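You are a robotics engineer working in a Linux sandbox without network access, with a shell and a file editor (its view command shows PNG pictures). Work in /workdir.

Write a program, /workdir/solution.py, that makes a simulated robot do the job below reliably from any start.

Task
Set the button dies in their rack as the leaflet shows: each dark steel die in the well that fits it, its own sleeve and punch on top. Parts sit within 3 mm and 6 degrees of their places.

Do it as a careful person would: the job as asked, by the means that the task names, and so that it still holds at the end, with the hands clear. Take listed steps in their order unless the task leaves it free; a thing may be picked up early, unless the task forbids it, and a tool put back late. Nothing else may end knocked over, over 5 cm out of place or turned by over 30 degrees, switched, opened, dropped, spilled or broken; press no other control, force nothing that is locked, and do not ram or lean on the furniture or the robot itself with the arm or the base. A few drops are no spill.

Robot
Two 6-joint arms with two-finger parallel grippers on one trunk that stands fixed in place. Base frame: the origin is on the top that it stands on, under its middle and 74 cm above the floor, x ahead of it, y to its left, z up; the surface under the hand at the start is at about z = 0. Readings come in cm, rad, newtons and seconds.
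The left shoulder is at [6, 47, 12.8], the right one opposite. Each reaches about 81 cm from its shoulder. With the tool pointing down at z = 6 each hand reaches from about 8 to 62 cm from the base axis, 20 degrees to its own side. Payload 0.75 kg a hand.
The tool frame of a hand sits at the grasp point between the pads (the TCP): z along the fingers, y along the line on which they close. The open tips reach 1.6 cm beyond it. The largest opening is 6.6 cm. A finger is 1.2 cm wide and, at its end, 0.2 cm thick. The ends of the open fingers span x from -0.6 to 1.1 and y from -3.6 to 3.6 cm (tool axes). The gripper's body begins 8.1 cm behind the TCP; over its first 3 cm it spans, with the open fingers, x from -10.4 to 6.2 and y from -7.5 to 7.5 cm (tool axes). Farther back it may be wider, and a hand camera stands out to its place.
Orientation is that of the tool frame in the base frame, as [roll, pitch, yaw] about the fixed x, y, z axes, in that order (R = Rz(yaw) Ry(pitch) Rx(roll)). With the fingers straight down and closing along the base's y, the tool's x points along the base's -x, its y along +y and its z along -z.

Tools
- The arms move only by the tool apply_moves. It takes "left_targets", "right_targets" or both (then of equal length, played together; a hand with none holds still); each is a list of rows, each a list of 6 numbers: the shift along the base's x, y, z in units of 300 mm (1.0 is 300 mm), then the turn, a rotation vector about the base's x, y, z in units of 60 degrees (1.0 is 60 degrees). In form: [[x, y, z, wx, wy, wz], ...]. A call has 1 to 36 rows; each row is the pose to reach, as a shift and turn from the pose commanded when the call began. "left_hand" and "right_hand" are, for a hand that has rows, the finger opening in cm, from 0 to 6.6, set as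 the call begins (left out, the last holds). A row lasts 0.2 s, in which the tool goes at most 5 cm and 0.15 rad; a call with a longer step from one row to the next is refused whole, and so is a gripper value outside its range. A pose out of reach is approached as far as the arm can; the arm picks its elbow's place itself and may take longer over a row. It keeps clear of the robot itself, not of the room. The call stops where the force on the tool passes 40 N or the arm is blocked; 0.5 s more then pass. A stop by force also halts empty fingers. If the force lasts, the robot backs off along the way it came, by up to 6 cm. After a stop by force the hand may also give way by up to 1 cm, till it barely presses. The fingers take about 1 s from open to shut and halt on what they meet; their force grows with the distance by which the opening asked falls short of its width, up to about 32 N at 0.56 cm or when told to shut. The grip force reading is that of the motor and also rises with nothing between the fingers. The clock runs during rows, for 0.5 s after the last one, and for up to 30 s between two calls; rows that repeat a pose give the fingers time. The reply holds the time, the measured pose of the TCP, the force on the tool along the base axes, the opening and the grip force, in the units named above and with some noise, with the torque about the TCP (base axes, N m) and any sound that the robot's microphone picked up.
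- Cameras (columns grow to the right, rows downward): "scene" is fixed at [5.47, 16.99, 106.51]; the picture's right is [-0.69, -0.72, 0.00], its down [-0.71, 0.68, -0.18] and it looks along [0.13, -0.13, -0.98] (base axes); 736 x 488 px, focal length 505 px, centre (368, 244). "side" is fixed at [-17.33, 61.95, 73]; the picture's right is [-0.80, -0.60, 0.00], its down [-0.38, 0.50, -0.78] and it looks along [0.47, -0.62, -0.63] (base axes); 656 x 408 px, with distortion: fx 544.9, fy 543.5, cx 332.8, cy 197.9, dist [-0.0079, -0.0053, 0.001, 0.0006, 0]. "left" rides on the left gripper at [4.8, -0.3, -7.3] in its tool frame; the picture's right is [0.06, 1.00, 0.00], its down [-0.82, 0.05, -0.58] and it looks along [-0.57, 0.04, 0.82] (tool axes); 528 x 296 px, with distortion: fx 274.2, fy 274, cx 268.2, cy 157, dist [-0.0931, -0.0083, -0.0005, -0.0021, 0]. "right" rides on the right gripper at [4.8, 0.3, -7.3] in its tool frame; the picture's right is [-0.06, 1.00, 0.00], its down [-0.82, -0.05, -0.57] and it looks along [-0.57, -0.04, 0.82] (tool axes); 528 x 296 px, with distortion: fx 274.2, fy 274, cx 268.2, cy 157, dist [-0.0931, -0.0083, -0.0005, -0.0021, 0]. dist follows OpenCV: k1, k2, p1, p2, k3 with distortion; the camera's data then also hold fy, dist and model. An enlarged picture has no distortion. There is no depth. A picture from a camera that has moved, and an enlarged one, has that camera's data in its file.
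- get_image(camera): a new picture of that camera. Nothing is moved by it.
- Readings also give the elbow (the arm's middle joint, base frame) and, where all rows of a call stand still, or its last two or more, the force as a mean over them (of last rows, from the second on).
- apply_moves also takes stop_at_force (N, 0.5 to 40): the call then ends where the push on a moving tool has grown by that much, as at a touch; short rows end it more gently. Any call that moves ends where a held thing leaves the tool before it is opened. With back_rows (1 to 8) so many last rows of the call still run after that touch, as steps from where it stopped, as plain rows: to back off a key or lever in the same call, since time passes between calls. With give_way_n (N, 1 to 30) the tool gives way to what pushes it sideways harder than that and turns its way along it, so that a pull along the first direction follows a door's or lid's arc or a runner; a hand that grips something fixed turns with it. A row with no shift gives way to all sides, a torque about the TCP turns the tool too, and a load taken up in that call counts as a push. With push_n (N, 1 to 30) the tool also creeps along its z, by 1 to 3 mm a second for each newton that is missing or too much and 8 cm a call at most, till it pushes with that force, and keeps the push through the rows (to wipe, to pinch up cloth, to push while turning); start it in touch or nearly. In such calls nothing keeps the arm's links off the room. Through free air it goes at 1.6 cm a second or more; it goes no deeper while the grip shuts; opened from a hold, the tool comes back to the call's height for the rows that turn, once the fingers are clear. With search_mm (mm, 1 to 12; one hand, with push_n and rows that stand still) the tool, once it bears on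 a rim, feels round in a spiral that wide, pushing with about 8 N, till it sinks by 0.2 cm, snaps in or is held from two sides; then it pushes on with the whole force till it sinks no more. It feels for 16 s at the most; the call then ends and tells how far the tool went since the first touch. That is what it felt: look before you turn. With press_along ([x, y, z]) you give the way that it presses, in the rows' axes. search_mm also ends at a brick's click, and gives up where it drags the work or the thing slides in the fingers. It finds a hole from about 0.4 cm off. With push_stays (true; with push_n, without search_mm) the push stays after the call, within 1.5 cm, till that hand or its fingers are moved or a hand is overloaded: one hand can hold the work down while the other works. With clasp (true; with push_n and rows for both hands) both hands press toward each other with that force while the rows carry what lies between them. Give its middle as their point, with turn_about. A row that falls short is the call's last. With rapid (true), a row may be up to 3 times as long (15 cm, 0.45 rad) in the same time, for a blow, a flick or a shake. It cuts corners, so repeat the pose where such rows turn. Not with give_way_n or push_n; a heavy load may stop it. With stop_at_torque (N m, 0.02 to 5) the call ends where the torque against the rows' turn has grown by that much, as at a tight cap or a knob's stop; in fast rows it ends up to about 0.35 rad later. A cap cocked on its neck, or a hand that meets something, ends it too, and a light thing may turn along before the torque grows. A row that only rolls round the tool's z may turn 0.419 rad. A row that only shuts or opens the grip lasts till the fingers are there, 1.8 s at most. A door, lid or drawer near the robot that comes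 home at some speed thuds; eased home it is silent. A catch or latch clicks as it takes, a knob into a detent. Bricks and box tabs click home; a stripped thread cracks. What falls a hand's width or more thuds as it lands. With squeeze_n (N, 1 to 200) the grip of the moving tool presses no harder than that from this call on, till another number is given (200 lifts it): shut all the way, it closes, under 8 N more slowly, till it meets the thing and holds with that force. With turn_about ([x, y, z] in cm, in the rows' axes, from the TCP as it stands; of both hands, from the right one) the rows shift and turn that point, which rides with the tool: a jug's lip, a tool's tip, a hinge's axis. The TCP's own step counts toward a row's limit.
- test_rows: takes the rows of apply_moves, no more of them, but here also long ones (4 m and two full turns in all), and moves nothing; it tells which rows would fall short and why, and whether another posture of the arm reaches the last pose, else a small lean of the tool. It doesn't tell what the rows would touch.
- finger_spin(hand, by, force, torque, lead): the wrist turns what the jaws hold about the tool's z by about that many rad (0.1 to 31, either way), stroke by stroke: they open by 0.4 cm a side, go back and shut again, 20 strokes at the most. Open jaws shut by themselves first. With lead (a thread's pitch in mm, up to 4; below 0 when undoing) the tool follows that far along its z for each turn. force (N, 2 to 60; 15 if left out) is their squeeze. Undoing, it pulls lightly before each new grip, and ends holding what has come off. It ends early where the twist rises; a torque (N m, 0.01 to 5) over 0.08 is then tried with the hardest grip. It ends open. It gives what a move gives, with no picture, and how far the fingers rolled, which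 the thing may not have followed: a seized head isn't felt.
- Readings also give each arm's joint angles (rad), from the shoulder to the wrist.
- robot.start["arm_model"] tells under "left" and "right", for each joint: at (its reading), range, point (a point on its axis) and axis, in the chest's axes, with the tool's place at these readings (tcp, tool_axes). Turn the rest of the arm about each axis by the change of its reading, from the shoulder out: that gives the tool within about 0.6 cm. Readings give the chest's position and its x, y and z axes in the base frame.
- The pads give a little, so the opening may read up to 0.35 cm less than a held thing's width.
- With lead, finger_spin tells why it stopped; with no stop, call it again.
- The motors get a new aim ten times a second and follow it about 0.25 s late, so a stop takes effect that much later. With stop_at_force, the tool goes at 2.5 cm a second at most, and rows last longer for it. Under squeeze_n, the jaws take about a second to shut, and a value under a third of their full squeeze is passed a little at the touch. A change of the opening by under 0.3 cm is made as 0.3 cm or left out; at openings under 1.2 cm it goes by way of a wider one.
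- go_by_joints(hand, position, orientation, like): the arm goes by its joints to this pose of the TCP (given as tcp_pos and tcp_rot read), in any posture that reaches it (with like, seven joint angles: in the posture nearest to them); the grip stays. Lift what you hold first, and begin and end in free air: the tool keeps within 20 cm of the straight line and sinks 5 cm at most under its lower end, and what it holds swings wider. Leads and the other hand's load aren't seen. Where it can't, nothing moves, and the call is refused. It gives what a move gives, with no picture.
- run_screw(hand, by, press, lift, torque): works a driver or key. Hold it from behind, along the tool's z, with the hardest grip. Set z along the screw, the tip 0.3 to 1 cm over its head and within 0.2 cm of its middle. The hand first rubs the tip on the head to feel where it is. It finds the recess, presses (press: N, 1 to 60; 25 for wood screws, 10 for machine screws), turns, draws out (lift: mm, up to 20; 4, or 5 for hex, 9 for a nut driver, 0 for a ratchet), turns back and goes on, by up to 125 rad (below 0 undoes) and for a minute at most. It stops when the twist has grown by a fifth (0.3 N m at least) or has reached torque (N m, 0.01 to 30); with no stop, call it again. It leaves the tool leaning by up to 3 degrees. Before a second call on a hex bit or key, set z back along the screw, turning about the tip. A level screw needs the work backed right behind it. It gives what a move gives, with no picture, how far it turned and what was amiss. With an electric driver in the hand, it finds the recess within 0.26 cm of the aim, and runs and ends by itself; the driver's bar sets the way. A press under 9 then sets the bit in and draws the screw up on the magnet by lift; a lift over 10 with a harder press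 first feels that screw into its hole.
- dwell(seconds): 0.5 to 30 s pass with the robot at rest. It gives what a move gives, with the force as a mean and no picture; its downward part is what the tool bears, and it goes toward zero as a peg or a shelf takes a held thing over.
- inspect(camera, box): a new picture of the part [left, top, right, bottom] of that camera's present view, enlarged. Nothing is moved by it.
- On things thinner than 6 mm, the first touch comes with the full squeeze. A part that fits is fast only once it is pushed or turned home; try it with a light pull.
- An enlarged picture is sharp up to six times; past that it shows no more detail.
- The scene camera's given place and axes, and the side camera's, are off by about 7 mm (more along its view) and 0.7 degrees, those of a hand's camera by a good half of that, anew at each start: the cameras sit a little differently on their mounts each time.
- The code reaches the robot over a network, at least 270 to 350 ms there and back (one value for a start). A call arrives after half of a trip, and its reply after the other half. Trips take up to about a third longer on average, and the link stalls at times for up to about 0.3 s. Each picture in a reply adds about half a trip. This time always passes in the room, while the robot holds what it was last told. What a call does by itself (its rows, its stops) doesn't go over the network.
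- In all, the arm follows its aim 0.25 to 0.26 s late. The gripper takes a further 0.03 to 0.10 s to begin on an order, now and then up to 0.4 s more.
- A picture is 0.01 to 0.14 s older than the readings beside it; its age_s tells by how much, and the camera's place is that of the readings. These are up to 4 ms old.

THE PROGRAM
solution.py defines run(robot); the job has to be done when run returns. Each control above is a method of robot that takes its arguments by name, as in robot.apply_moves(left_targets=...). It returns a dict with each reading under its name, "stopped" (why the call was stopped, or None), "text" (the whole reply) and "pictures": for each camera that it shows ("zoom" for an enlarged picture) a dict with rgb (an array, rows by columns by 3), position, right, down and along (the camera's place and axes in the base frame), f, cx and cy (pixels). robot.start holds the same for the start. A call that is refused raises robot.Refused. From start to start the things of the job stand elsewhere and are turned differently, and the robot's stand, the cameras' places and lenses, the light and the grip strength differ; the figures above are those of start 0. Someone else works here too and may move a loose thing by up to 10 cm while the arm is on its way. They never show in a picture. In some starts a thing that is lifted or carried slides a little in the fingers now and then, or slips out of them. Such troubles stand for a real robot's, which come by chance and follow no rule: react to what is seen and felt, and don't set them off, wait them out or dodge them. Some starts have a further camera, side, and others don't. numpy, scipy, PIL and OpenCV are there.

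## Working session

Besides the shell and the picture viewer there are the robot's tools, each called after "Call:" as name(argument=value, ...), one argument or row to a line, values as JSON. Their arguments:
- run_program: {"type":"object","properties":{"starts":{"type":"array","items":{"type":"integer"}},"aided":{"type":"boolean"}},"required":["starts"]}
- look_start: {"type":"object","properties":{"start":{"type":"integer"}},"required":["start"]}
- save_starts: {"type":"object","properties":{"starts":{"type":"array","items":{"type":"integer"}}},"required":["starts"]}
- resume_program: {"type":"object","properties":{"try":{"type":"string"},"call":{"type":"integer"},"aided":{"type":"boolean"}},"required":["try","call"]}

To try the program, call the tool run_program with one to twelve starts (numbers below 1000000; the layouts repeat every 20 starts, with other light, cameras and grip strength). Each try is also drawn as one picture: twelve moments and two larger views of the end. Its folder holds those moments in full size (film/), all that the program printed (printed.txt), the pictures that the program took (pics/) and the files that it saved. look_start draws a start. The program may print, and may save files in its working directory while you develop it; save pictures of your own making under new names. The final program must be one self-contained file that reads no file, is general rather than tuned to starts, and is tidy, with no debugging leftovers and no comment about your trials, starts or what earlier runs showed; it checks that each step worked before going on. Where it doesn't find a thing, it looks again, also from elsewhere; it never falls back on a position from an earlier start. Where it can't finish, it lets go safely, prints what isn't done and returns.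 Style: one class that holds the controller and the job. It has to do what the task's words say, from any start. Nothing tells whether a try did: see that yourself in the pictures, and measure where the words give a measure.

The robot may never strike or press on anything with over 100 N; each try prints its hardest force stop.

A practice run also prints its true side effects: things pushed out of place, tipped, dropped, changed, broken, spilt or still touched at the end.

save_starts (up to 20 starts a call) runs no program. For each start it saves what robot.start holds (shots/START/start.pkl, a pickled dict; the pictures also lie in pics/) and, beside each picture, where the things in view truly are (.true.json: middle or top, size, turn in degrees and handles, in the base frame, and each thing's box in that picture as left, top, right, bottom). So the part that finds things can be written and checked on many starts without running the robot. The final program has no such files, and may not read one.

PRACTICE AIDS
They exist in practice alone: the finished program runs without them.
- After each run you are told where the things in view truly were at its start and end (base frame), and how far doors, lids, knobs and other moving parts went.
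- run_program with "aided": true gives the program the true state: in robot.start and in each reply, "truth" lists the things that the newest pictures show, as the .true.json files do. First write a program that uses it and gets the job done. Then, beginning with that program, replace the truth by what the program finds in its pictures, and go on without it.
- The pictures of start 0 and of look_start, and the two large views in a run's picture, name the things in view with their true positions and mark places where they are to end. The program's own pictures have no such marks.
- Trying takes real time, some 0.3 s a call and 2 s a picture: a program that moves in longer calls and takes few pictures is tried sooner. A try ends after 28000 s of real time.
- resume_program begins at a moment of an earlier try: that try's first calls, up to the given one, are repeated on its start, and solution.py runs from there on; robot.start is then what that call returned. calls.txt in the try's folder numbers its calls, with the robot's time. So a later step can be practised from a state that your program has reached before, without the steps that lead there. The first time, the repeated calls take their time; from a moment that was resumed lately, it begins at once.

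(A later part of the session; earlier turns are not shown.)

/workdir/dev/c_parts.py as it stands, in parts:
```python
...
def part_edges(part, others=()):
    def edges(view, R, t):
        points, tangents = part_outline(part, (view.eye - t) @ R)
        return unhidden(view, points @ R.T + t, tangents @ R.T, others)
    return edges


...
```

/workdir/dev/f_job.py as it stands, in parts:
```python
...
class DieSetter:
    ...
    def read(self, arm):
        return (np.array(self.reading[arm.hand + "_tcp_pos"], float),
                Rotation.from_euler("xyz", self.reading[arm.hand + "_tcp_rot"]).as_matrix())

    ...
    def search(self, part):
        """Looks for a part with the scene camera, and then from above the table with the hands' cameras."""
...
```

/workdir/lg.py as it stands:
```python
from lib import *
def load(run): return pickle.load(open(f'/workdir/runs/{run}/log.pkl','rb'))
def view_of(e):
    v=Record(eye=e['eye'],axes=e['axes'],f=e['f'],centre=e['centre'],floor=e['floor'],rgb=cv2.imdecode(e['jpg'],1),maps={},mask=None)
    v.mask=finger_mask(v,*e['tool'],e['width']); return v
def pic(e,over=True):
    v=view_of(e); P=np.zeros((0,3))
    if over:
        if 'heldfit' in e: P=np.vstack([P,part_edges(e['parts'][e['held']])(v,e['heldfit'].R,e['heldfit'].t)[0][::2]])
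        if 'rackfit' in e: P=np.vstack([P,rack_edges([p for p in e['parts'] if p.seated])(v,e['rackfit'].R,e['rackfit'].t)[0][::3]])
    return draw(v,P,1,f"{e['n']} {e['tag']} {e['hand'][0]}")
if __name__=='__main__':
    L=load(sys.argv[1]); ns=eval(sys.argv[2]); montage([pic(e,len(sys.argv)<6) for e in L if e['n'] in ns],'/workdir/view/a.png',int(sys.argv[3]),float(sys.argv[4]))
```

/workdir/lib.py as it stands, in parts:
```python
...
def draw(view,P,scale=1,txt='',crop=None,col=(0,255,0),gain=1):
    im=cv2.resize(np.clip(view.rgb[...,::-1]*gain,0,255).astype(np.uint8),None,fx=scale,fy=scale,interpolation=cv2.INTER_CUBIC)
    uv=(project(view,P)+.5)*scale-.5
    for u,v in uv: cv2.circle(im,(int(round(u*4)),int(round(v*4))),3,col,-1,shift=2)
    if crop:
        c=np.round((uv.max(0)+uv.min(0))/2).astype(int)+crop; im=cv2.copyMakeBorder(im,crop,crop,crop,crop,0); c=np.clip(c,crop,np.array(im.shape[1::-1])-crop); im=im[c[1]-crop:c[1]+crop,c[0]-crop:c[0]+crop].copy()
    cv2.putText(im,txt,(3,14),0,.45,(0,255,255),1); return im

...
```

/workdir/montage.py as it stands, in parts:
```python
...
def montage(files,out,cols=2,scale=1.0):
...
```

```bash
cd /workdir && cat > t14.py <<'E'
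import re,sys,glob
for f in sorted(glob.glob(f'runs/{sys.argv[1]}_start*/trace.txt')):
    L=open(f).read().split('\n'); print(f); k=0
    for i,l in enumerate(L):
        if 'STEP' in l: name=' '.join(l.split()[3:5])
        if 'travel' in l: h=l.split()[3]
        if ' sink ' in l:
            k+=1
            if k>int(sys.argv[2]): continue
            a=re.search(r'off (\[.*?\]) tilt (\S+)',L[i-1]); b=re.search(r'off (\[.*?\]) tilt (\S+)',L[i+1])
            print(f'  {name:14s}',h,a[1],a[2],'|',l[14:],'|',b[1],b[2],'CAUGHT' if 'caught' in L[i+2] else '')
E
python3 t14.py 017 6 | head -70
```

```text
runs/017_start100/trace.txt
  tiny die       l [0.04 0.01 0.46] 0.2 | sink 1.36 [-0.05  0.09  0.04] [1.4, -1.5, 1.0] | [ 0.    0.08 -0.87] 0.6 
  medium die     l [ 0.04 -0.02  0.47] 0.6 | sink 1.37 [-0.04  0.09  0.46] [-0.2, 0.6, 10.6] | [ 0.    0.02 -0.34] 4.1 CAUGHT
  medium die     l [-0.02  0.06  0.47] 0.4 | sink 1.37 [-0.02  0.03 -0.02] [1.4, -2.2, 4.9] | [-0.05  0.08 -0.89] 0.5 
  large die      l [-0.03  0.02  0.39] 0.2 | sink 1.29 [0.01 0.01 0.28] [0.2, 1.4, -1.4] | [-0.    0.02 -0.65] 0.3 
  giant die      r [-0.    0.01  0.4 ] 0.7 | sink 1.30 [-0.03 -0.08 -0.  ] [-0.5, 0.8, -1.9] | [-0.04 -0.05 -0.9 ] 0.8 
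  small die      r [ 0.03 -0.01  0.41] 0.3 | sink 1.31 [0.03 0.01 0.19] [0.4, 1.9, 0.9] | [-0.02 -0.03 -0.98] 0.2 
runs/017_start101/trace.txt
  tiny die       l [-0.04  0.03  0.36] 0.2 | sink 1.26 [ 0.01 -0.    0.04] [0.5, 0.1, 0.6] | [-0.02  0.   -0.85] 0.3 
  medium die     l [-0.    0.03  0.34] 0.2 | sink 1.24 [-0.02 -0.09  0.71] [-1.2, 3.1, 7.1] | [-0.   -0.05 -0.21] 0.2 CAUGHT
  medium die     l [ 0.04 -0.06  0.55] 0.1 | sink 1.45 [-0.05  0.01  0.65] [-0.7, 1.7, 10.7] | [-0.02  0.05 -0.19] 1.0 CAUGHT
  medium die     l [ 0.01 -0.    0.41] 0.1 | sink 1.31 [-0.04  0.05  0.21] [0.6, 0.2, -0.9] | [-0.01  0.02 -0.69] 0.3 
  large die      l [-0.03  0.04  0.41] 1.0 | sink 1.31 [0.   0.01 0.1 ] [-0.5, -0.6, -0.9] | [-0.01  0.07 -0.82] 1.1 
  giant die      r [ 0.08 -0.03  0.45] 0.5 | sink 1.35 [-0.03  0.03  0.05] [0.3, 0.3, -1.3] | [ 0.01  0.03 -0.83] 0.3 
runs/017_start102/trace.txt
  tiny die       l [-0.02  0.03  0.36] 0.4 | sink 1.26 [-0.02 -0.04  0.04] [0.3, -0.8, 1.3] | [ 0.03  0.02 -0.91] 0.7 
  medium die     l [ 0.01 -0.01  0.34] 0.4 | sink 1.24 [-0.03 -0.01  0.16] [0.3, -0.4, -0.3] | [-0.   -0.   -0.76] 0.3 
  large die      l [-0.03  0.01  0.59] 0.2 | sink 1.49 [ 0.03 -0.04 -0.05] [-0.5, -1.0, -1.0] | [ 0.01 -0.01 -0.91] 0.6 
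  giant die      r [-0.   -0.    0.48] 0.5 | sink 1.38 [-0.1   0.01 -0.02] [-0.2, 0.1, -1.2] | [-0.07  0.01 -0.86] 0.3 
  small die      l [0.01 0.   0.4 ] 0.2 | sink 1.30 [-0.03  0.06  0.  ] [0.8, -1.0, 0.8] | [-0.04  0.05 -0.93] 0.2 
  small sleeve   l [-0.07  0.    0.41] 0.1 | sink 1.31 [-0.    0.01  0.11] [-0.3, -0.3, 2.0] | [-0.04  0.03 -0.79] 0.5 
runs/017_start103/trace.txt
  tiny die       l [-0.07  0.    0.26] 0.1 | sink 1.16 [ 0.    0.01 -0.02] [1.1, -0.1, 1.2] | [-0.04  0.04 -0.92] 0.0 
  medium die     l [0.02 0.   0.06] 0.2 | sink 0.96 [-0.01 -0.02  0.4 ] [0.8, -0.8, -0.4] | [ 0.03 -0.03 -0.49] 0.2 CAUGHT
  medium die     l [0.01 0.01 0.42] 0.3 | sink 1.32 [-0.02  0.02 -0.01] [-0.6, -1.1, 0.1] | [-0.01  0.06 -0.95] 0.2 
  large die      l [ 0.03 -0.04  0.84] 1.0 | sink 1.74 [-0.04 -0.04 -0.02] [0.5, -1.7, 0.6] | [ 0.02 -0.05 -0.94] 0.9 
  small die      r [ 0.01 -0.01  0.57] 0.8 | sink 1.47 [ 0.02  0.01 -0.02] [-0.1, 0.2, 1.4] | [ 0.03  0.01 -0.95] 0.8 
  giant die      r [ 0.01 -0.05  0.52] 0.9 | sink 1.42 [ 0.    0.06 -0.06] [0.5, 0.2, -0.6] | [-0.    0.02 -0.94] 0.8 
runs/017_start104/trace.txt
  tiny die       l [0.04 0.01 0.34] 0.4 | sink 1.24 [-0.06 -0.    0.02] [0.0, -0.9, 1.0] | [-0.03  0.04 -0.89] 0.9 
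  medium die     l [0.07 0.02 0.47] 0.4 | sink 1.37 [-0.08  0.06 -0.08] [0.1, 0.8, -0.1] | [ 0.01  0.09 -1.01] 0.5 
  large die      l [-0.06  0.02  0.4 ] 0.5 | sink 1.30 [-0.02 -0.01  0.28] [0.6, -0.9, -0.4] | [-0.05  0.   -0.62] 0.6 
  giant die      r [ 0.03 -0.04  0.44] 0.7 | sink 1.34 [-0.05 -0.01 -0.03] [1.1, 0.8, -0.5] | [-0.    0.   -0.92] 0.2 
  small die      r [ 0.07 -0.03  0.65] 0.4 | sink 1.55 [-0.01 -0.05  0.1 ] [0.5, 1.9, 0.4] | [ 0.05 -0.06 -0.76] 0.4 
  medium sleeve  r [-0.04 -0.03  0.48] 0.2 | sink 1.38 [0.02 0.09 0.12] [0.3, 0.9, 1.8] | [ 0.    0.04 -0.76] 0.2 
runs/017_start105/trace.txt
  tiny die       l [ 0.01 -0.05  0.63] 0.1 | sink 1.53 [0.01 0.2  0.42] [-1.0, 3.1, 10.3] | [ 0.02 -0.   -0.32] 8.4 CAUGHT
  tiny die       l [-0.02  0.06  0.27] 0.3 | sink 1.17 [ 0.   -0.07  0.11] [0.1, -0.5, 0.7] | [ 0.02 -0.01 -0.82] 0.3 
  medium die     l [-0.05  0.05  0.29] 0.1 | sink 1.19 [ 0.02 -0.02  0.21] [1.4, -1.8, -0.7] | [-0.04  0.02 -0.72] 0.4 
  large die      r [ 0.02 -0.05  0.36] 0.8 | sink 1.26 [0.01 0.02 0.05] [0.1, 0.3, -0.8] | [ 0.01 -0.04 -0.84] 1.0 
  small die      r [-0.03 -0.03  0.54] 0.3 | sink 1.44 [-0.02 -0.06 -0.  ] [1.1, 3.6, 3.2] | [-0.05 -0.06 -0.92] 0.1 
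  giant die      r [ 0.01 -0.04  0.58] 0.5 | sink 1.48 [ 0.02  0.02 -0.03] [1.3, 1.3, 2.6] | [ 0.01 -0.02 -0.89] 0.4 
runs/017_start106/trace.txt
  medium die     l [0.03 0.03 0.42] 0.3 | sink 1.32 [-0.05 -0.06  0.01] [0.1, 0.5, 0.8] | [-0.02  0.02 -0.92] 1.1 
  large die      l [ 0.01 -0.    0.64] 0.3 | sink 1.54 [ 0.04 -0.01  0.01] [0.4, -0.8, 0.0] | [ 0.01 -0.02 -0.9 ] 0.4 
  giant die      r [-0.02  0.04  0.3 ] 0.3 | sink 1.20 [-0.04 -0.11  0.21] [0.4, -0.2, -1.3] | [-0.07 -0.05 -0.67] 0.5 
  medium sleeve  r [ 0.05 -0.03  0.32] 0.3 | sink 1.22 [0.01 0.07 0.29] [1.3, 2.2, 1.3] | [-0.02  0.02 -0.71] 0.6 
  large sleeve   r [-0.01  0.02  0.3 ] 0.0 | sink 1.20 [ 0.08 -0.01  0.17] [0.6, 0.0, 0.9] | [ 0.05 -0.08 -0.7 ] 2.0 
  giant sleeve   l [-0.04  0.01  0.56] 0.3 | sink 1.46 [-0.03  0.04  0.03] [1.8, -3.5, 5.6] | [-0.1   0.06 -0.89] 0.5 
runs/017_start107/trace.txt
  tiny die       l [-0.02 -0.04  0.47] 0.2 | sink 1.37 [-0.02  0.08 -0.03] [0.8, -0.6, 1.2] | [-0.01  0.03 -0.92] 0.4 
  medium die     l [-0.   -0.06  0.57] 0.2 | sink 1.47 [-0.01  0.11 -0.03] [0.9, -0.4, 0.1] | [-0.01  0.06 -0.9 ] 1.1 
  large die      l [-0.02  0.03  0.31] 0.6 | sink 1.21 [ 0.02 -0.    0.1 ] [0.3, -0.3, -0.6] | [-0.    0.   -0.71] 0.5 
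  giant die      r [ 0.03 -0.02  0.33] 0.7 | sink 1.23 [-0.03  0.08  0.05] [0.5, 0.4, -1.7] | [ 0.04  0.03 -0.77] 0.8 
  small die      r [-0.04 -0.05  0.45] 0.9 | sink 1.35 [ 0.01 -0.01 -0.01] [0.6, 1.5, 0.3] | [-0.03 -0.03 -0.93] 0.7 
  large sleeve   r [ 0.07 -0.03  0.47] 0.3 | sink 1.37 [0.01 0.05 0.05] [1.2, 0.6, 4.6] | [ 0.07  0.   -0.85] 0.5 
runs/017_start108/trace.txt
  tiny die       l [ 0.02 -0.04  0.46] 0.2 | sink 1.36 [0.   0.11 0.6 ] [-5.7, 5.2, 20.6] | [ 0.    0.02 -0.24] 2.2 CAUGHT
  tiny die       l [-0.03 -0.05  0.35] 0.8 | sink 1.25 [-0.06  0.13  0.05] [0.8, 0.7, 4.0] | [-0.07  0.04 -0.89] 0.8 
  medium die     l [-0.01  0.02  0.36] 0.7 | sink 1.26 [-0.03  0.02  0.11] [1.1, 0.5, -0.2] | [ 0.01 -0.03 -0.77] 0.7 
  large die      l [-0.04  0.08  0.4 ] 0.6 | sink 1.30 [ 0.05 -0.01  0.12] [0.0, -0.3, -0.3] | [ 0.01  0.03 -0.79] 0.7 
  giant die      r [ 0.06 -0.01  0.6 ] 0.5 | sink 1.50 [-0.05 -0.05 -0.11] [-0.5, -0.1, 2.3] | [ 0.   -0.05 -1.  ] 0.3 
  small die      l [-0.04  0.03  0.47] 0.3 | sink 1.37 [ 0.02 -0.05  0.05] [-0.1, 1.1, 0.3] | [ 0.01 -0.02 -0.88] 0.4 
runs/017_start109/trace.txt
  tiny die       l [ 0.02 -0.04  0.4 ] 0.4 | sink 1.30 [-0.04  0.09  0.56] [-2.9, 3.5, 14.5] | [-0.01 -0.06 -0.26] 7.1 CAUGHT
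  tiny die       l [0.05 0.05 0.56] 1.5 | sink 1.46 [-0.09  0.01  0.04] [0.6, -1.0, 5.9] | [-0.01  0.08 -0.81] 1.3 
  medium die     l [-0.    0.04  0.58] 0.4 | sink 1.48 [-0.05  0.08  0.01] [-0.3, -1.3, 0.1] | [-0.03  0.08 -0.94] 0.4 
  large die      r [ 0.06 -0.01  0.42] 0.3 | sink 1.32 [-0.06 -0.09  0.07] [0.4, 0.7, 5.4] | [ 0.02 -0.08 -0.81] 0.4 
  small die      r [-0.01 -0.05  0.48] 0.6 | sink 1.38 [0.03 0.03 0.02] [-0.5, -0.4, 0.0] | [ 0.02  0.02 -0.88] 0.8 
  giant die      r [ 0.04 -0.02  0.47] 0.8 | sink 1.37 [-0.01 -0.02  0.09] [0.6, -0.2, -1.5] | [ 0.02 -0.03 -0.81] 0.8 
```

```bash
cd /workdir && grep -B8 -A22 "isn't down in" runs/017_start101/trace.txt | cut -c1-175 | grep -v "    run"; echo; grep -B6 -A14 "isn't down in" runs/017_start103/trace.txt | cut -c1-175 | grep -v "    run"; tail -12 runs/017_start103/trace.txt | cut -c1-175
```

```text
 393  764.3   off [-0.04  0.05  0.4 ] tilt 0.4 rack s0.83 held s0.90 [ 0.46 -0.01  1.75] sl-0.4 true[30.5  9.3  8.6]/1
 394  766.9   sink 1.60 [-0.02  0.01  0.19] [0.4, -0.3, 1.4]
 395  766.9   off [-0.06  0.05 -0.97] tilt 0.4 rack s0.82 held s0.94 [ 0.45 -0.01  1.77] sl-0.4 true[30.5  9.3  7.3]/1
 396  769.0   fingers 3.4 3.35 0.0 [30.43  8.22  9.1 ]
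 398  770.7   note tiny punch s0.84 [30.44  8.7   7.37] 0   true[30.5  9.4  7.1]/0
 398  770.7   !! RuntimeError("it isn't down in its seat") true[30.5  9.4  7.1]/0
 398  770.7 STEP tiny punch 3 [30.44  8.7   7.37] 0 true[30.5  9.4  7.1]/0 real 1000
 399  774.8   travel l [31.23  8.21 13.31] err [0.18 0.06 0.07] tilt 17 droop [ 0.56 -0.01]
 400  774.8   note tiny punch s0.56 [30.96  6.12  4.94] 26   true[30.5  9.4  7.1]/0
 400  774.8 STEP tiny punch 4 [30.96  6.12  4.94] 26 true[30.5  9.4  7.1]/0 real 1004
 402  785.3   travel l [29.56  5.23 10.44] err [-0.17 -0.08 -0.13] tilt 18 droop [0.52 0.01]
 403  785.3 STEP tiny punch 5 [30.96  6.12  4.94] 26 true[30.5  9.4  7.1]/0 real 1013
 405  795.8   travel l [31.75  5.63 10.88] err [ 0.03 -0.23  0.37] tilt 17 droop [0.45 0.05]
 406  795.8   note tiny punch s0.83 [30.51  3.57  4.94] 29   true[30.5  9.4  7.1]/0
 406  795.8 STEP tiny punch 6 [30.51  3.57  4.94] 29 true[30.5  9.4  7.1]/0 real 1023
 407  801.1   travel l [30.5   6.04 10.15] err [-0.06  0.23 -0.3 ] tilt 29 droop [0.3 0.2]
 408  801.1 STEP tiny punch 7 [30.51  3.57  4.94] 29 true[30.5  9.4  7.1]/0 real 1028
 409  807.0   travel l [31.44  3.54 10.88] err [ 0.18 -0.35 -0.05] tilt 17 droop [0.15 0.43]
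 410  807.0   note tiny punch s0.86 [30.43  4.08  4.77] 0   true[30.5  9.4  7.1]/0
 410  807.0 STEP tiny punch 8 [30.43  4.08  4.77] 0 true[30.5  9.4  7.1]/0 real 1033
 411  810.9   travel l [30.61  3.78 10.52] err [-0.09 -0.14 -0.02] tilt 0 droop [0.13 0.46]
 415  815.9   fingers 0.0 2.92 32.6 [30.44  4.03  6.48]
 416  818.3   fingers 3.8 3.82 0.2 [30.44  4.03  6.5 ]
 417  819.9   !! RuntimeError("the fingers didn't close on it") true[30.5  9.4  7.1]/0
 418  821.4 STEP tiny punch 9 [30.43  4.08  4.77] 0 true[30.5  9.4  7.1]/0 real 1050
 419  824.1   travel l [31.22  3.59 10.7 ] err [ 0.16 -0.01  0.08] tilt 17 droop [0.12 0.46]
 420  824.1   note tiny punch s0.82 [30.49  4.11  4.78] 0   true[30.5  9.4  7.1]/0
 420  824.1 STEP tiny punch 10 [30.49  4.11  4.78] 0 true[30.5  9.4  7.1]/0 real 1053

 363  699.4   off [-0.01 -0.04  0.41] tilt 1.0 rack s0.76 held s0.77 [0.5  0.   1.75] sl9.2 true[ 25.6 -12.2   8.6]/0
 364  701.7   sink 1.61 [-0.07 -0.02  0.22] [0.0, 1.3, 0.1]
 365  701.7   off [-0.07 -0.05 -1.02] tilt 0.7 rack s0.74 held s0.88 [0.5  0.01 1.74] sl9.2 true[ 25.6 -12.3   7.2]/0
 366  703.7   fingers 5.4 5.43 0.1 [ 24.79 -10.97   8.86]
 368  705.4   note giant punch s0.71 [ 24.8  -11.75   7.66] 4   true[ 25.6 -12.2   7.1]/0
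 368  705.4   !! RuntimeError("it isn't down in its seat") true[ 25.6 -12.2   7.1]/0
 369  707.5 STEP giant punch 3 [ 24.8  -11.75   7.66] 0 true[ 25.6 -12.2   7.1]/0 real 930
 370  710.5   travel r [ 25.51 -10.77  13.31] err [0.01 0.08 0.09] tilt 17 droop [0.66 0.13]
 371  710.5   note giant punch s0.55 [ 22.09 -10.58   4.91] 96   true[ 25.6 -12.2   7.1]/0
 371  710.5 STEP giant punch 4 [ 22.09 -10.58   4.91] 96 true[ 25.6 -12.2   7.1]/0 real 933
 372  719.3   travel r [ 20.75 -10.59   9.55] err [-0.21 -0.31 -0.19] tilt 19 droop [0.6  0.17]
 373  719.3   note giant punch s0.51 [22.04 -9.22  4.53] 95   true[ 25.6 -12.2   7.1]/0
 373  719.3 STEP giant punch 5 [22.04 -9.22  4.53] 95 true[ 25.6 -12.2   7.1]/0 real 940
 373  719.3   !! RuntimeError('no hand can get at it') true[ 25.6 -12.2   7.1]/0
 374  721.5 STEP giant punch 8 [22.04 -9.22  4.53] 95 true[ 25.6 -12.2   7.1]/0 real 941
 375  729.3   travel r [22.74 -8.24 10.18] err [0.2  0.   0.04] tilt 17 droop [0.43 0.39]
 376  729.3   note giant punch s0.55 [21.55 -8.77  4.91] 86   true[ 25.6 -12.2   7.1]/0
 376  729.3 STEP giant punch 9 [21.55 -8.77  4.91] 86 true[ 25.6 -12.2   7.1]/0 real 949
 377  737.9   travel r [18.72 -9.92  9.43] err [-0.01 -0.25 -0.11] tilt 26 droop [0.33 0.56]
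 378  737.9   note giant punch s0.50 [ 21.81 -10.6    4.72] 93   true[ 25.6 -12.2   7.1]/0
--
 415  819.2   off [-0.03 -0.06  0.39] tilt 0.4 rack s0.73 held s0.87 [ 0.34 -0.    1.67] sl-0.5 true[25.6  9.2  8.7]/1
 416  821.6   sink 1.59 [-0.05  0.    0.06] [0.2, -0.6, 2.7]
 417  821.6   off [-0.05 -0.02 -1.09] tilt 0.8 rack s0.72 held s0.90 [ 0.35 -0.    1.65] sl-0.5 true[25.6  9.3  7.1]/1
 418  824.1   fingers 3.4 3.36 0.0 [24.86  9.54  8.84]
 420  825.8   note tiny punch s0.72 [24.77  9.85  7.39] 0   true[25.6  9.3  7.1]/0
 420  825.8   !! RuntimeError("it isn't down in its seat") true[25.6  9.3  7.1]/0
 420  825.8 STEP tiny punch 5 [24.77  9.85  7.39] 0 true[25.6  9.3  7.1]/0 real 1062
 421  829.4   travel l [25.79  8.97 13.27] err [ 0.05 -0.1   0.15] tilt 17 droop [0.5  0.57]
 422  829.4   note tiny punch s0.78 [24.74  9.76  4.41] 80   true[25.6  9.3  7.1]/0
 422  829.4 STEP tiny punch 6 [24.74  9.76  4.41] 80 true[25.6  9.3  7.1]/0 real 1066
 423  833.9   travel l [25.04  9.34  9.64] err [-0.09  0.17 -0.28] tilt 5 droop [0.5  0.51]
 424  833.9   note tiny punch s0.39 [25.79  8.67  5.38] 81   true[25.6  9.3  7.1]/0
 424  833.9 STEP tiny punch 7 [25.79  8.67  5.38] 81 true[25.6  9.3  7.1]/0 real 1070
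 424  833.9   !! RuntimeError('no hand can get at it') true[25.6  9.3  7.1]/0
 425  836.1 STEP tiny punch 10 [25.79  8.67  5.38] 81 true[25.6  9.3  7.1]/0 real 1072
 426  839.0   travel l [26.81  7.79 11.26] err [ 0.02 -0.1   0.26] tilt 17 droop [0.46 0.5 ]
 427  839.0   note tiny punch s0.39 [24.73  9.77  4.4 ] 80   true[25.6  9.3  7.1]/0
 427  839.0 STEP tiny punch 11 [24.73  9.77  4.4 ] 80 true[25.6  9.3  7.1]/0 real 1075
 428  847.1   travel l [28.26 12.72  7.74] err [-0.23  0.05 -0.22] tilt 55 droop [0.31 0.69]
 432  852.2   fingers 0.0 2.52 32.7 [25.79 10.34  5.8 ]
 433  853.6   fingers 3.8 3.81 0.1 [25.93 10.23  5.72]
 434  855.3   !! RuntimeError("the fingers didn't close on it") true[25.6  9.3  7.1]/0
 435  856.7 STEP tiny punch 12 [24.73  9.77  4.4 ] 80 true[25.6  9.3  7.1]/0 real 1095
 436  864.1   travel l [25.75  8.89 10.27] err [ 0.04 -0.26  0.34] tilt 17 droop [0.21 0.76]
 437  864.1   note tiny punch s0.43 [23.39 11.8   4.69] 83   true[25.6  9.3  7.1]/0
 437  864.1 STEP tiny punch 13 [23.39 11.8   4.69] 83 true[25.6  9.3  7.1]/0 real 1102
 438  872.0   travel l [19.91 11.68  9.03] err [-0.3   0.27 -0.09] tilt 38 droop [0.26 0.6 ]
 439  872.0 STEP tiny punch 14 [23.39 11.8   4.69] 83 true[25.6  9.3  7.1]/0 real 1109
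 440  879.5   travel l [24.41 10.92 10.57] err [ 0.09 -0.28  0.28] tilt 17 droop [0.26 0.52]
 441  879.5   note tiny punch s0.56 [21.97 10.44  4.7 ] 92   true[25.6  9.3  7.1]/0
 442  886.3   travel l [22 61 27] err [-0.1   0.3  -0.12] tilt 0 droop [0.26 0.52]
 452  886.3   survey [24.28 -1.51  3.4 ] missing ['tiny sleeve', 'giant sleeve'] seated 11
```

```bash
cd /workdir && grep -B6 -A5 "slipped" runs/017_start104/trace.txt runs/017_start108/trace.txt -h | cut -c1-200 | grep -v "    run"; echo;  grep -B12 -m1 "no place" runs/017_start108/trace.txt | cut -c1-175; echo; grep -E "STEP|!!|note|survey" runs/017_start106/trace.txt | head -50 | cut -c1-150
```

```text
  19   49.9   correct l s0.86 [-0.87 -0.37 -0.15] [ 1.41 -2.07 -5.85] [-0.92  0.08  0.1   2.37 -0.38  3.88] [0.18 0.76]
  21   54.7   correct l s0.81 [-0.07  0.07 -0.06] [-0.09 -0.66 -0.28] [-1.06  0.03  0.1   2.61 -0.19  3.83] [0.27 0.64]
  22   58.0   travel l [36.02  7.18  7.91] err [-0.09 -0.01 -0.39] tilt 0 droop [0.1  0.64]
  28   64.9   fingers 0.0 2.49 33.1 [35.9   7.25  3.91]
  29   66.5 STEP tiny die 3 [35.93  7.51  2.86] 0 true[35.4  6.9  6.7]/0 real 177
  30   66.5   STOPPED apply_moves stopped in row 2 (left hand): the held thing left the tool; the commanded pose is now the measured one
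  31   70.4   !! RuntimeError('it slipped out of the fingers') true[35.3  6.8  2.9]/0
  31   70.4 STEP tiny die 4 None None true[35.3  6.8  2.9]/0 real 181
  32   77.7   travel l [22 61 27] err [-0.   -0.14 -0.18] tilt 0 droop [0.18 0.47]
  42   77.7   survey [25.68 -1.45  3.4 ] missing [] seated 0
  42   77.7 STEP tiny die 5 [35.88  7.45  2.91] 0 true[35.3  6.8  2.9]/0 real 197
  43   91.9   travel l [35.97  7.11  7.96] err [0.97 0.41 0.21] tilt 0 droop [0.1  0.49]
--
 282  580.5   fingers 4.8 4.83 0.1 [30.53 10.33  6.94]
 284  582.2   note medium sleeve s0.78 [30.52 10.6   5.84] 0 [0.05 0.03 0.04] SEATED true[30.6  9.5  5.8]/0
 284  582.2 STEP large punch 1 [30.75 36.93  2.7 ] 0 true[30.7 35.9  2.6]/0 real 781
 285  587.7   travel l [31.05 36.75  8.45] err [-0.23  0.4  -0.09] tilt 0 droop [0.59 0.25]
 289  593.2   fingers 0.0 3.6 31.6 [30.98 36.68  4.39]
 290  593.2   STOPPED apply_moves stopped in row 4 (left hand): the held thing left the tool; the commanded pose is now the measured one
 291  597.9   !! RuntimeError('it slipped out of the fingers') true[30.8 35.8  2.6]/0
 291  597.9 STEP large punch 2 None None true[30.8 35.8  2.6]/0 real 795
 292  602.5   travel l [22 61 27] err [ 0.57  0.33 -0.38] tilt 0 droop [0.59 0.25]
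 302  602.5   survey [29.87  8.93  3.4 ] missing [] seated 10
 302  602.5 STEP large punch 3 [30.83 36.78  2.75] 0 true[30.8 35.8  2.6]/0 real 813
 303  616.8   travel l [31.14 36.6   8.5 ] err [ 0.35  0.43 -0.35] tilt 0 droop [0.59 0.25]
--
 401  811.7 STEP tiny punch 3 [20.47  6.73  2.6 ] 0 true[20.7  5.7  2.6]/0 real 1044
 403  820.2   travel r [ 22 -61  27] err [-0.15 -0.27  0.18] tilt 0 droop [0.25 0.6 ]
 404  827.2   travel l [20.56  6.4   8.35] err [ 0.53  0.37 -0.05] tilt 0 droop [0.09 0.4 ]
 408  832.4   fingers 0.0 2.07 31.8 [20.67  6.46  4.1 ]
 409  834.3 STEP tiny punch 4 [20.47  6.73  2.6 ] 0 true[20.7  5.8  6.6]/1 real 1065
 410  834.3   STOPPED apply_moves stopped in row 11 (left hand): the held thing left the tool; the commanded pose is now the measured one
 411  840.3   !! RuntimeError('it slipped out of the fingers') true[33.3 17.6  4.8]/180
 411  840.3 STEP tiny punch 5 None None true[33.3 17.6  4.8]/180 real 1071
 413  849.1   travel l [22 61 27] err [ 0.09 -0.25  0.51] tilt 0 droop [0.09 0.45]
 423  849.1   survey [29.86  8.93  3.4 ] missing [] seated 13
 423  849.1 STEP tiny punch 6 [34.24 18.72  2.78] 180 true[33.3 17.6  4.8]/180 real 1090
 424  863.9   travel l [35.07 19.23  8.93] err [0.91 0.01 0.45] tilt 17 droop [0.09 0.21]

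 426  867.3   travel l [34.54 18.49  9.13] err [ 0.14 -0.08  0.09] tilt 10 droop [0.07 0.24]
 430  872.7   fingers 0.0 2.07 32.0 [33.62 18.69  5.1 ]
 431  874.4 STEP tiny punch 8 [33.31 18.49  4.82] 180 true[33.8 17.9  8.8]/180 real 1110
 432  874.4    held s0.89 [0.32 0.01 0.26] sl-169.9 true[33.8 17.9  8.8]/180
 433  886.5   travel l [31.94 28.95  5.43] err [-0.1   0.05  0.05] tilt 4 droop [0.16 0.15]
 434  886.5    held s0.90 [0.32 0.01 0.25] sl-169.8 true[31.5 28.2  5.1]/173
 437  892.7   fingers 3.8 3.77 0.0 [31.91 28.97  3.02]
 438  894.5 STEP tiny punch 9 [31.65 29.13  2.6 ] 180 true[31.7 28.1  2.6]/180 real 1145
 439  896.4   travel l [32.34 28.73  7.  ] err [ 0.04 -0.01 -0.1 ] tilt 5 droop [0.16 0.15]
 443  901.4   fingers 0.0 2.07 31.7 [31.97 28.77  2.9 ]
 444  903.1 STEP tiny punch 10 [31.65 29.13  2.6 ] 180 true[31.9 27.9  6.8]/180 real 1156
 445  903.1    held s0.84 [0.34 0.01 0.15] sl-174.5 true[31.9 27.9  6.8]/180
 445  903.1   !! RuntimeError('there is no place to put it') true[31.9 27.9  6.8]/180

   0    0.0 STEP tiny die 1 None None true[44.7 -2.8  1.3]/90 real 0
  13    8.3   survey [27.96  2.63  3.4 ] missing [] seated 0
  13    8.3 STEP tiny die 2 [42.04 -3.05  1.21] 98 true[44.7 -2.8  1.3]/90 real 148
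  24   64.2   !! RuntimeError("it isn't where it was") true[44.7 -2.8  1.3]/90
  24   64.2 STEP tiny die 3 None None true[44.7 -2.8  1.3]/90 real 185
  37   76.2   survey [27.95  2.63  3.4 ] missing [] seated 0
  37   76.2 STEP tiny die 4 [43.26 -9.53  1.52] 79 true[44.7 -2.8  1.3]/90 real 222
  40  108.0   note tiny die s0.58 [43.14 -9.4   1.61] 85   true[44.7 -2.8  1.3]/90
  40  108.0 STEP tiny die 5 [43.14 -9.4   1.61] 85 true[44.7 -2.8  1.3]/90 real 242
  42  112.0 STEP tiny die 6 [43.14 -9.4   1.61] 85 true[44.7 -2.8  1.3]/90 real 245
  44  115.7   note tiny die s0.52 [43.06 -9.32  1.37] 87   true[44.7 -2.8  1.3]/90
  44  115.7 STEP tiny die 7 [43.06 -9.32  1.37] 87 true[44.7 -2.8  1.3]/90 real 248
  46  119.5 STEP tiny die 8 [43.06 -9.32  1.37] 87 true[44.7 -2.8  1.3]/90 real 251
  48  123.0   note tiny die s0.53 [43.09 -9.39  1.47] 87   true[44.7 -2.8  1.3]/90
  48  123.0 STEP tiny die 9 [43.09 -9.39  1.47] 87 true[44.7 -2.8  1.3]/90 real 254
  50  127.1 STEP tiny die 10 [43.09 -9.39  1.47] 87 true[44.7 -2.8  1.3]/90 real 258
  52  130.9   note tiny die s0.58 [43.1  -9.37  1.61] 87   true[44.7 -2.8  1.3]/90
  52  130.9 STEP tiny die 11 [43.1  -9.37  1.61] 87 true[44.7 -2.8  1.3]/90 real 261
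  54  134.6 STEP tiny die 12 [43.1  -9.37  1.61] 87 true[44.7 -2.8  1.3]/90 real 264
  56  138.2   !! RuntimeError("it isn't where it was") true[44.7 -2.8  1.3]/90
  57  140.2 STEP tiny die 13 None None true[44.7 -2.8  1.3]/90 real 269
  70  150.6   survey [27.96  2.63  3.4 ] missing [] seated 0
  70  150.6 STEP tiny die 14 [ 25.27 -39.62   1.59] 80 true[44.7 -2.8  1.3]/90 real 301
  72  175.2   !! RuntimeError("it isn't where it was") true[44.7 -2.8  1.3]/90
  72  175.2 STEP small die 1 None None true[45.3 -9.1  1.9]/72 real 328
  84  181.2   survey [27.95  2.63  3.4 ] missing [] seated 0
  84  181.2 STEP small die 2 [ 30.9  -40.33   2.13] 38 true[45.3 -9.1  1.9]/72 real 390
  86  200.9   !! RuntimeError("it isn't where it was") true[45.3 -9.1  1.9]/72
  86  200.9 STEP small die 3 None None true[45.3 -9.1  1.9]/72 real 427
  98  206.8   survey [27.96  2.63  3.4 ] missing [] seated 0
  98  206.8 STEP small die 4 [28.55  8.8   5.79] 16 true[45.3 -9.1  1.9]/72 real 504
 109  245.3   note small die s0.54 [28.33  9.58  4.22] 0   true[45.3 -9.1  1.9]/72
 109  245.3 STEP small die 5 [28.33  9.58  4.22] 0 true[45.3 -9.1  1.9]/72 real 532
 111  249.1 STEP small die 6 [28.33  9.58  4.22] 0 true[45.3 -9.1  1.9]/72 real 535
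 113  252.8   !! RuntimeError("it isn't where it was") true[45.3 -9.1  1.9]/72
 113  252.8 STEP small die 7 None None true[45.3 -9.1  1.9]/72 real 538
 125  259.6   survey [27.96  2.63  3.4 ] missing [] seated 0
 125  259.6 STEP small die 8 [28.49  8.79  5.83] 13 true[45.3 -9.1  1.9]/72 real 569
 127  285.9   !! RuntimeError("it isn't where it was") true[45.3 -9.1  1.9]/72
 127  285.9 STEP small die 9 None None true[45.3 -9.1  1.9]/72 real 586
 139  292.6   survey [27.96  2.63  3.4 ] missing [] seated 0
 139  292.6 STEP small die 10 [25.59 15.38  5.06] 79 true[45.3 -9.1  1.9]/72 real 619
 141  320.3   !! RuntimeError("it isn't where it was") true[45.3 -9.1  1.9]/72
 141  320.3 STEP small die 11 None None true[45.3 -9.1  1.9]/72 real 636
 153  327.4   survey [27.95  2.63  3.4 ] missing [] seated 0
 153  327.4 STEP small die 12 [28.69  3.57  5.76] 25 true[45.3 -9.1  1.9]/72 real 668
 155  355.1   note small die s0.59 [28.03  4.12  5.42] 0   true[45.3 -9.1  1.9]/72
 155  355.1 STEP small die 13 [28.03  4.12  5.42] 0 true[45.3 -9.1  1.9]/72 real 685
 157  360.6 STEP small die 14 [28.03  4.12  5.42] 0 true[45.3 -9.1  1.9]/72 real 690
 159  364.1   note small die s0.56 [28.    4.43  5.48] 0   true[45.3 -9.1  1.9]/72
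```

View /workdir/runs/017_start106/film.png

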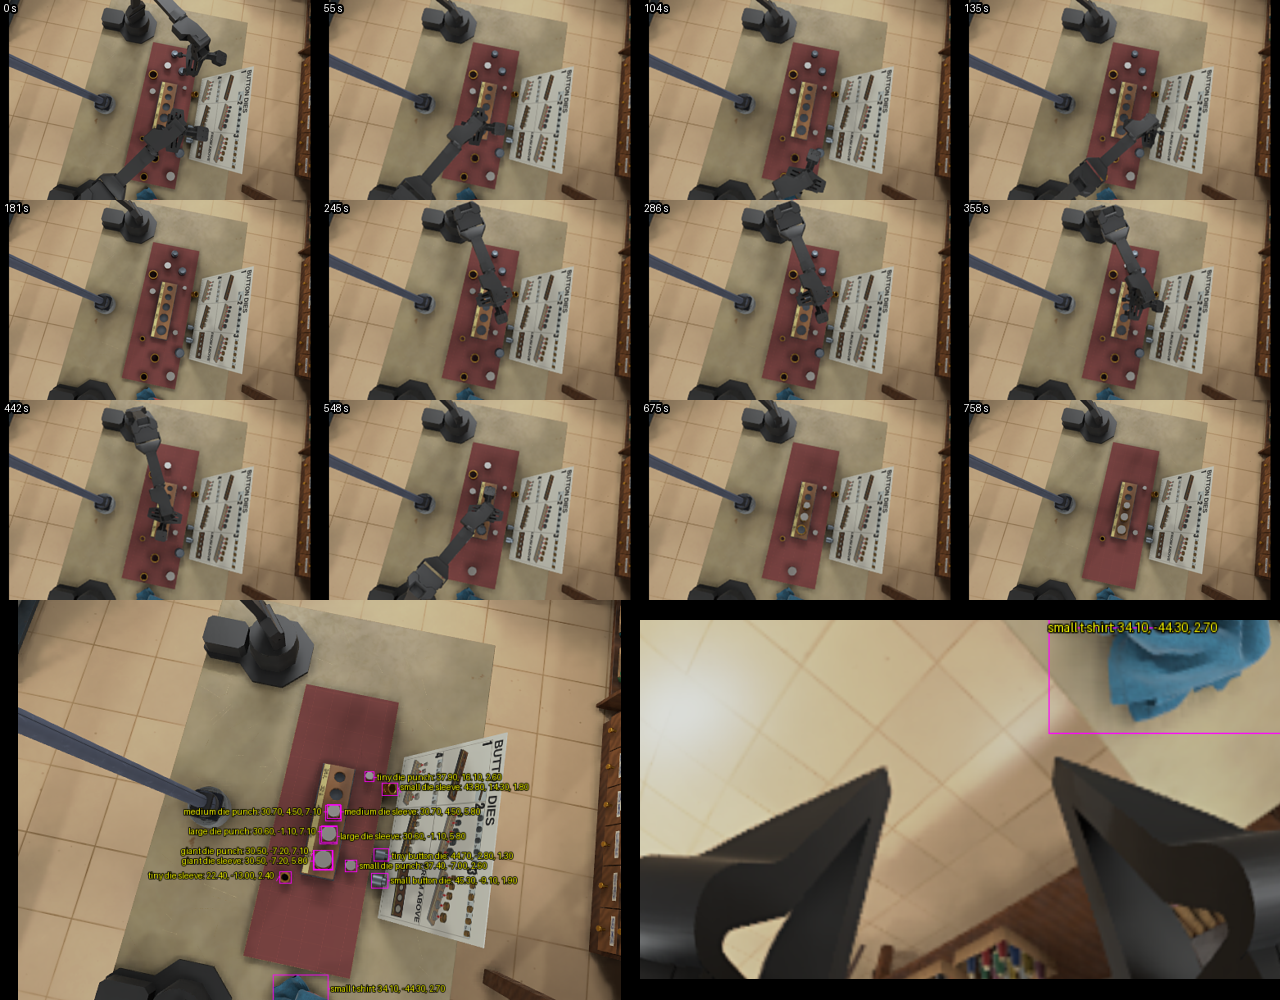

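```bash
cd /workdir && python3 - <<'E'
from lg import *
L=load('017_start106'); ims=[]
for e in L:
    if e['n'] in (24,40,42,72,86,109):
        v=view_of(e); P=np.vstack([part_edges(p)(v,p.R,p.t)[0][::2] for p in e['parts'] if p.t is not None and np.linalg.norm(p.t-e['point'])<9])
        ims.append(draw(v,P,1,f"{e['n']} {e['tag']} {e['hand'][0]}")); print(e['n'],v.rgb.shape,e['point'],e['tool'][0])
montage(ims,'view/a.png',2,0.8)
E
```

```text
24 (296, 528, 3) [42.04 -3.05  1.21] [41.52 -2.18  7.92]
40 (296, 528, 3) [43.26 -9.53  1.52] [41.1  -9.4   6.78]
42 (296, 528, 3) [43.14 -9.4   1.61] [41.81 -9.65  6.44]
72 (296, 528, 3) [ 25.27 -39.62   1.59] [ 26.17 -39.36   7.65]
86 (296, 528, 3) [ 30.9  -40.33   2.13] [ 31.56 -39.84   7.38]
109 (296, 528, 3) [28.55  8.8   5.79] [29.04  8.29 12.46]
```

View /workdir/view/a.png

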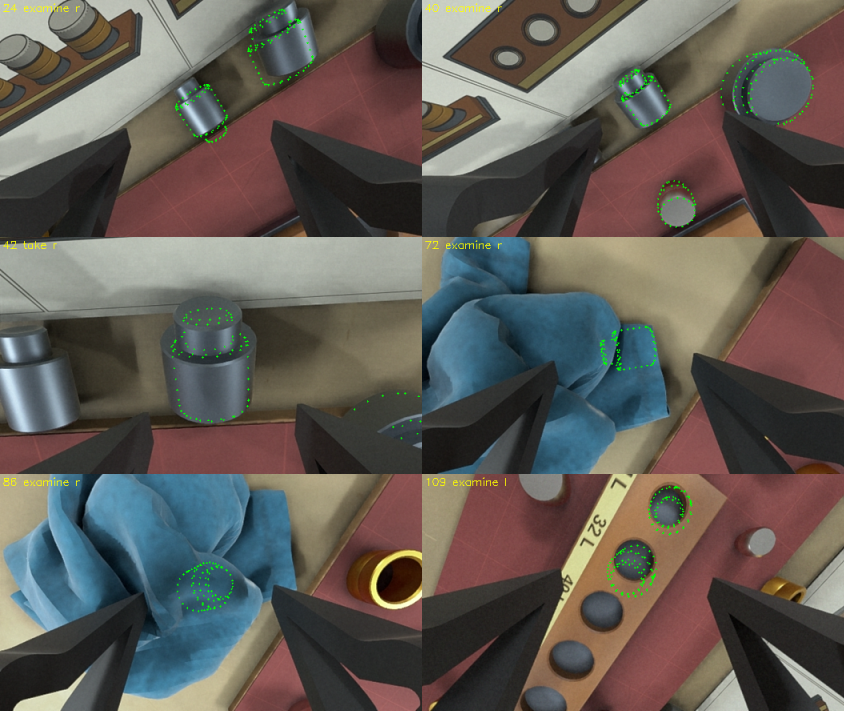

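```bash
cd /workdir && cat > t15.py <<'E'
from lg import *
import glob
from PIL import Image
L=load('017_start106')
print(sorted(glob.glob('runs/017_start106/pics/*'))[:30])
E
python3 t15.py; cat t8.py; cat runs/017_start106/pics/*scene*.json | head -30; du -sh runs/017_start106 runs; df -h . | tail -1
```

```text
['runs/017_start106/pics/000_left.json', 'runs/017_start106/pics/000_left.png', 'runs/017_start106/pics/000_right.json', 'runs/017_start106/pics/000_right.png', 'runs/017_start106/pics/000_scene.json', 'runs/017_start106/pics/000_scene.png', 'runs/017_start106/pics/000_side.json', 'runs/017_start106/pics/000_side.png', 'runs/017_start106/pics/004_scene.json', 'runs/017_start106/pics/004_scene.png', 'runs/017_start106/pics/005_zoom.json', 'runs/017_start106/pics/005_zoom.png', 'runs/017_start106/pics/006_zoom.json', 'runs/017_start106/pics/006_zoom.png', 'runs/017_start106/pics/007_zoom.json', 'runs/017_start106/pics/007_zoom.png', 'runs/017_start106/pics/008_zoom.json', 'runs/017_start106/pics/008_zoom.png', 'runs/017_start106/pics/009_zoom.json', 'runs/017_start106/pics/009_zoom.png', 'runs/017_start106/pics/010_zoom.json', 'runs/017_start106/pics/010_zoom.png', 'runs/017_start106/pics/011_zoom.json', 'runs/017_start106/pics/011_zoom.png', 'runs/017_start106/pics/012_zoom.json', 'runs/017_start106/pics/012_zoom.png', 'runs/017_start106/pics/013_zoom.json', 'runs/017_start106/pics/013_zoom.png', 'runs/017_start106/pics/014_zoom.json', 'runs/017_start106/pics/014_zoom.png']
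from lib import *
cv2.setNumThreads(1)
out={}
for st,d in list(surveys().items())[int(sys.argv[1])::2]:
    D=pickle.load(open(d,'rb')); v=stitched(D['tiles']); f=find_rack(make_view(D["plain"]),[])
    f2=locate(cut(v,f.t,20),rack_edges(),f.R,f.t,[1,1,2,.012,.012,.03],0,1,3); c=rack_truth(D['truth'])
    v.eye=v.eye+Z*(RACK_TOP-f2.t[2])+np.r_[(c-f2.t)[:2],0]; rack=Record(kind="rack",R=rot_z(np.arctan2(f2.R[1,0],f2.R[0,0])),t=np.r_[c[:2],RACK_TOP])
    tb=map_table(v,rack)
    parts=[Record(kind=k,size=i,R=None,t=None,n=n) for n,(k,i) in NAMES.items()]; identify(v,tb,rack,parts,[],False)
    pickle.dump((rack,tb,parts,D['truth']),open(f'cache/w{st-20}.pkl','wb'))
{"position": [28.99, -12.91, 101.03], "right": [0.9769, 0.2135, 0.0], "down": [0.2091, -0.9565, -0.2036], "along": [-0.0435, 0.1989, -0.9791], "f": 483.6, "cx": 368.0, "cy": 244.0, "age_s": 0.066}{"position": [28.99, -12.91, 101.03], "right": [0.9769, 0.2135, 0.0], "down": [0.2091, -0.9565, -0.2036], "along": [-0.0435, 0.1989, -0.9791], "f": 483.6, "cx": 368.0, "cy": 244.0, "age_s": 0.071}{"position": [28.99, -12.91, 101.03], "right": [0.9769, 0.2135, 0.0], "down": [0.2091, -0.9565, -0.2036], "along": [-0.0435, 0.1989, -0.9791], "f": 483.6, "cx": 368.0, "cy": 244.0, "age_s": 0.105}{"position": [28.99, -12.91, 101.03], "right": [0.9769, 0.2135, 0.0], "down": [0.2091, -0.9565, -0.2036], "along": [-0.0435, 0.1989, -0.9791], "f": 483.6, "cx": 368.0, "cy": 244.0, "age_s": 0.113}{"position": [28.99, -12.91, 101.03], "right": [0.9769, 0.2135, 0.0], "down": [0.2091, -0.9565, -0.2036], "along": [-0.0435, 0.1989, -0.9791], "f": 483.6, "cx": 368.0, "cy": 244.0, "age_s": 0.101}{"position": [28.99, -12.91, 101.03], "right": [0.9769, 0.2135, 0.0], "down": [0.2091, -0.9565, -0.2036], "along": [-0.0435, 0.1989, -0.9791], "f": 483.6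, "cx": 368.0, "cy": 244.0, "age_s": 0.097}{"position": [28.99, -12.91, 101.03], "right": [0.9769, 0.2135, 0.0], "down": [0.2091, -0.9565, -0.2036], "along": [-0.0435, 0.1989, -0.9791], "f": 483.6, "cx": 368.0, "cy": 244.0, "age_s": 0.089}{"position": [28.99, -12.91, 101.03], "right": [0.9769, 0.2135, 0.0], "down": [0.2091, -0.9565, -0.2036], "along": [-0.0435, 0.1989, -0.9791], "f": 483.6, "cx": 368.0, "cy": 244.0, "age_s": 0.119}{"position": [28.99, -12.91, 101.03], "right": [0.9769, 0.2135, 0.0], "down": [0.2091, -0.9565, -0.2036], "along": [-0.0435, 0.1989, -0.9791], "f": 483.6, "cx": 368.0, "cy": 244.0, "age_s": 0.119}{"position": [28.99, -12.91, 101.03], "right": [0.9769, 0.2135, 0.0], "down": [0.2091, -0.9565, -0.2036], "along": [-0.0435, 0.1989, -0.9791], "f": 483.6, "cx": 368.0, "cy": 244.0, "age_s": 0.099}{"position": [28.99, -12.91, 101.03], "right": [0.9769, 0.2135, 0.0], "down": [0.2091, -0.9565, -0.2036], "along": [-0.0435, 0.1989, -0.9791], "f": 483.6, "cx": 368.0, "cy": 244.0, "age_s": 0.108}96M	runs/017_start106
2.0G	runs
/dev/vda        252G  3.8G   78G   5% /
```

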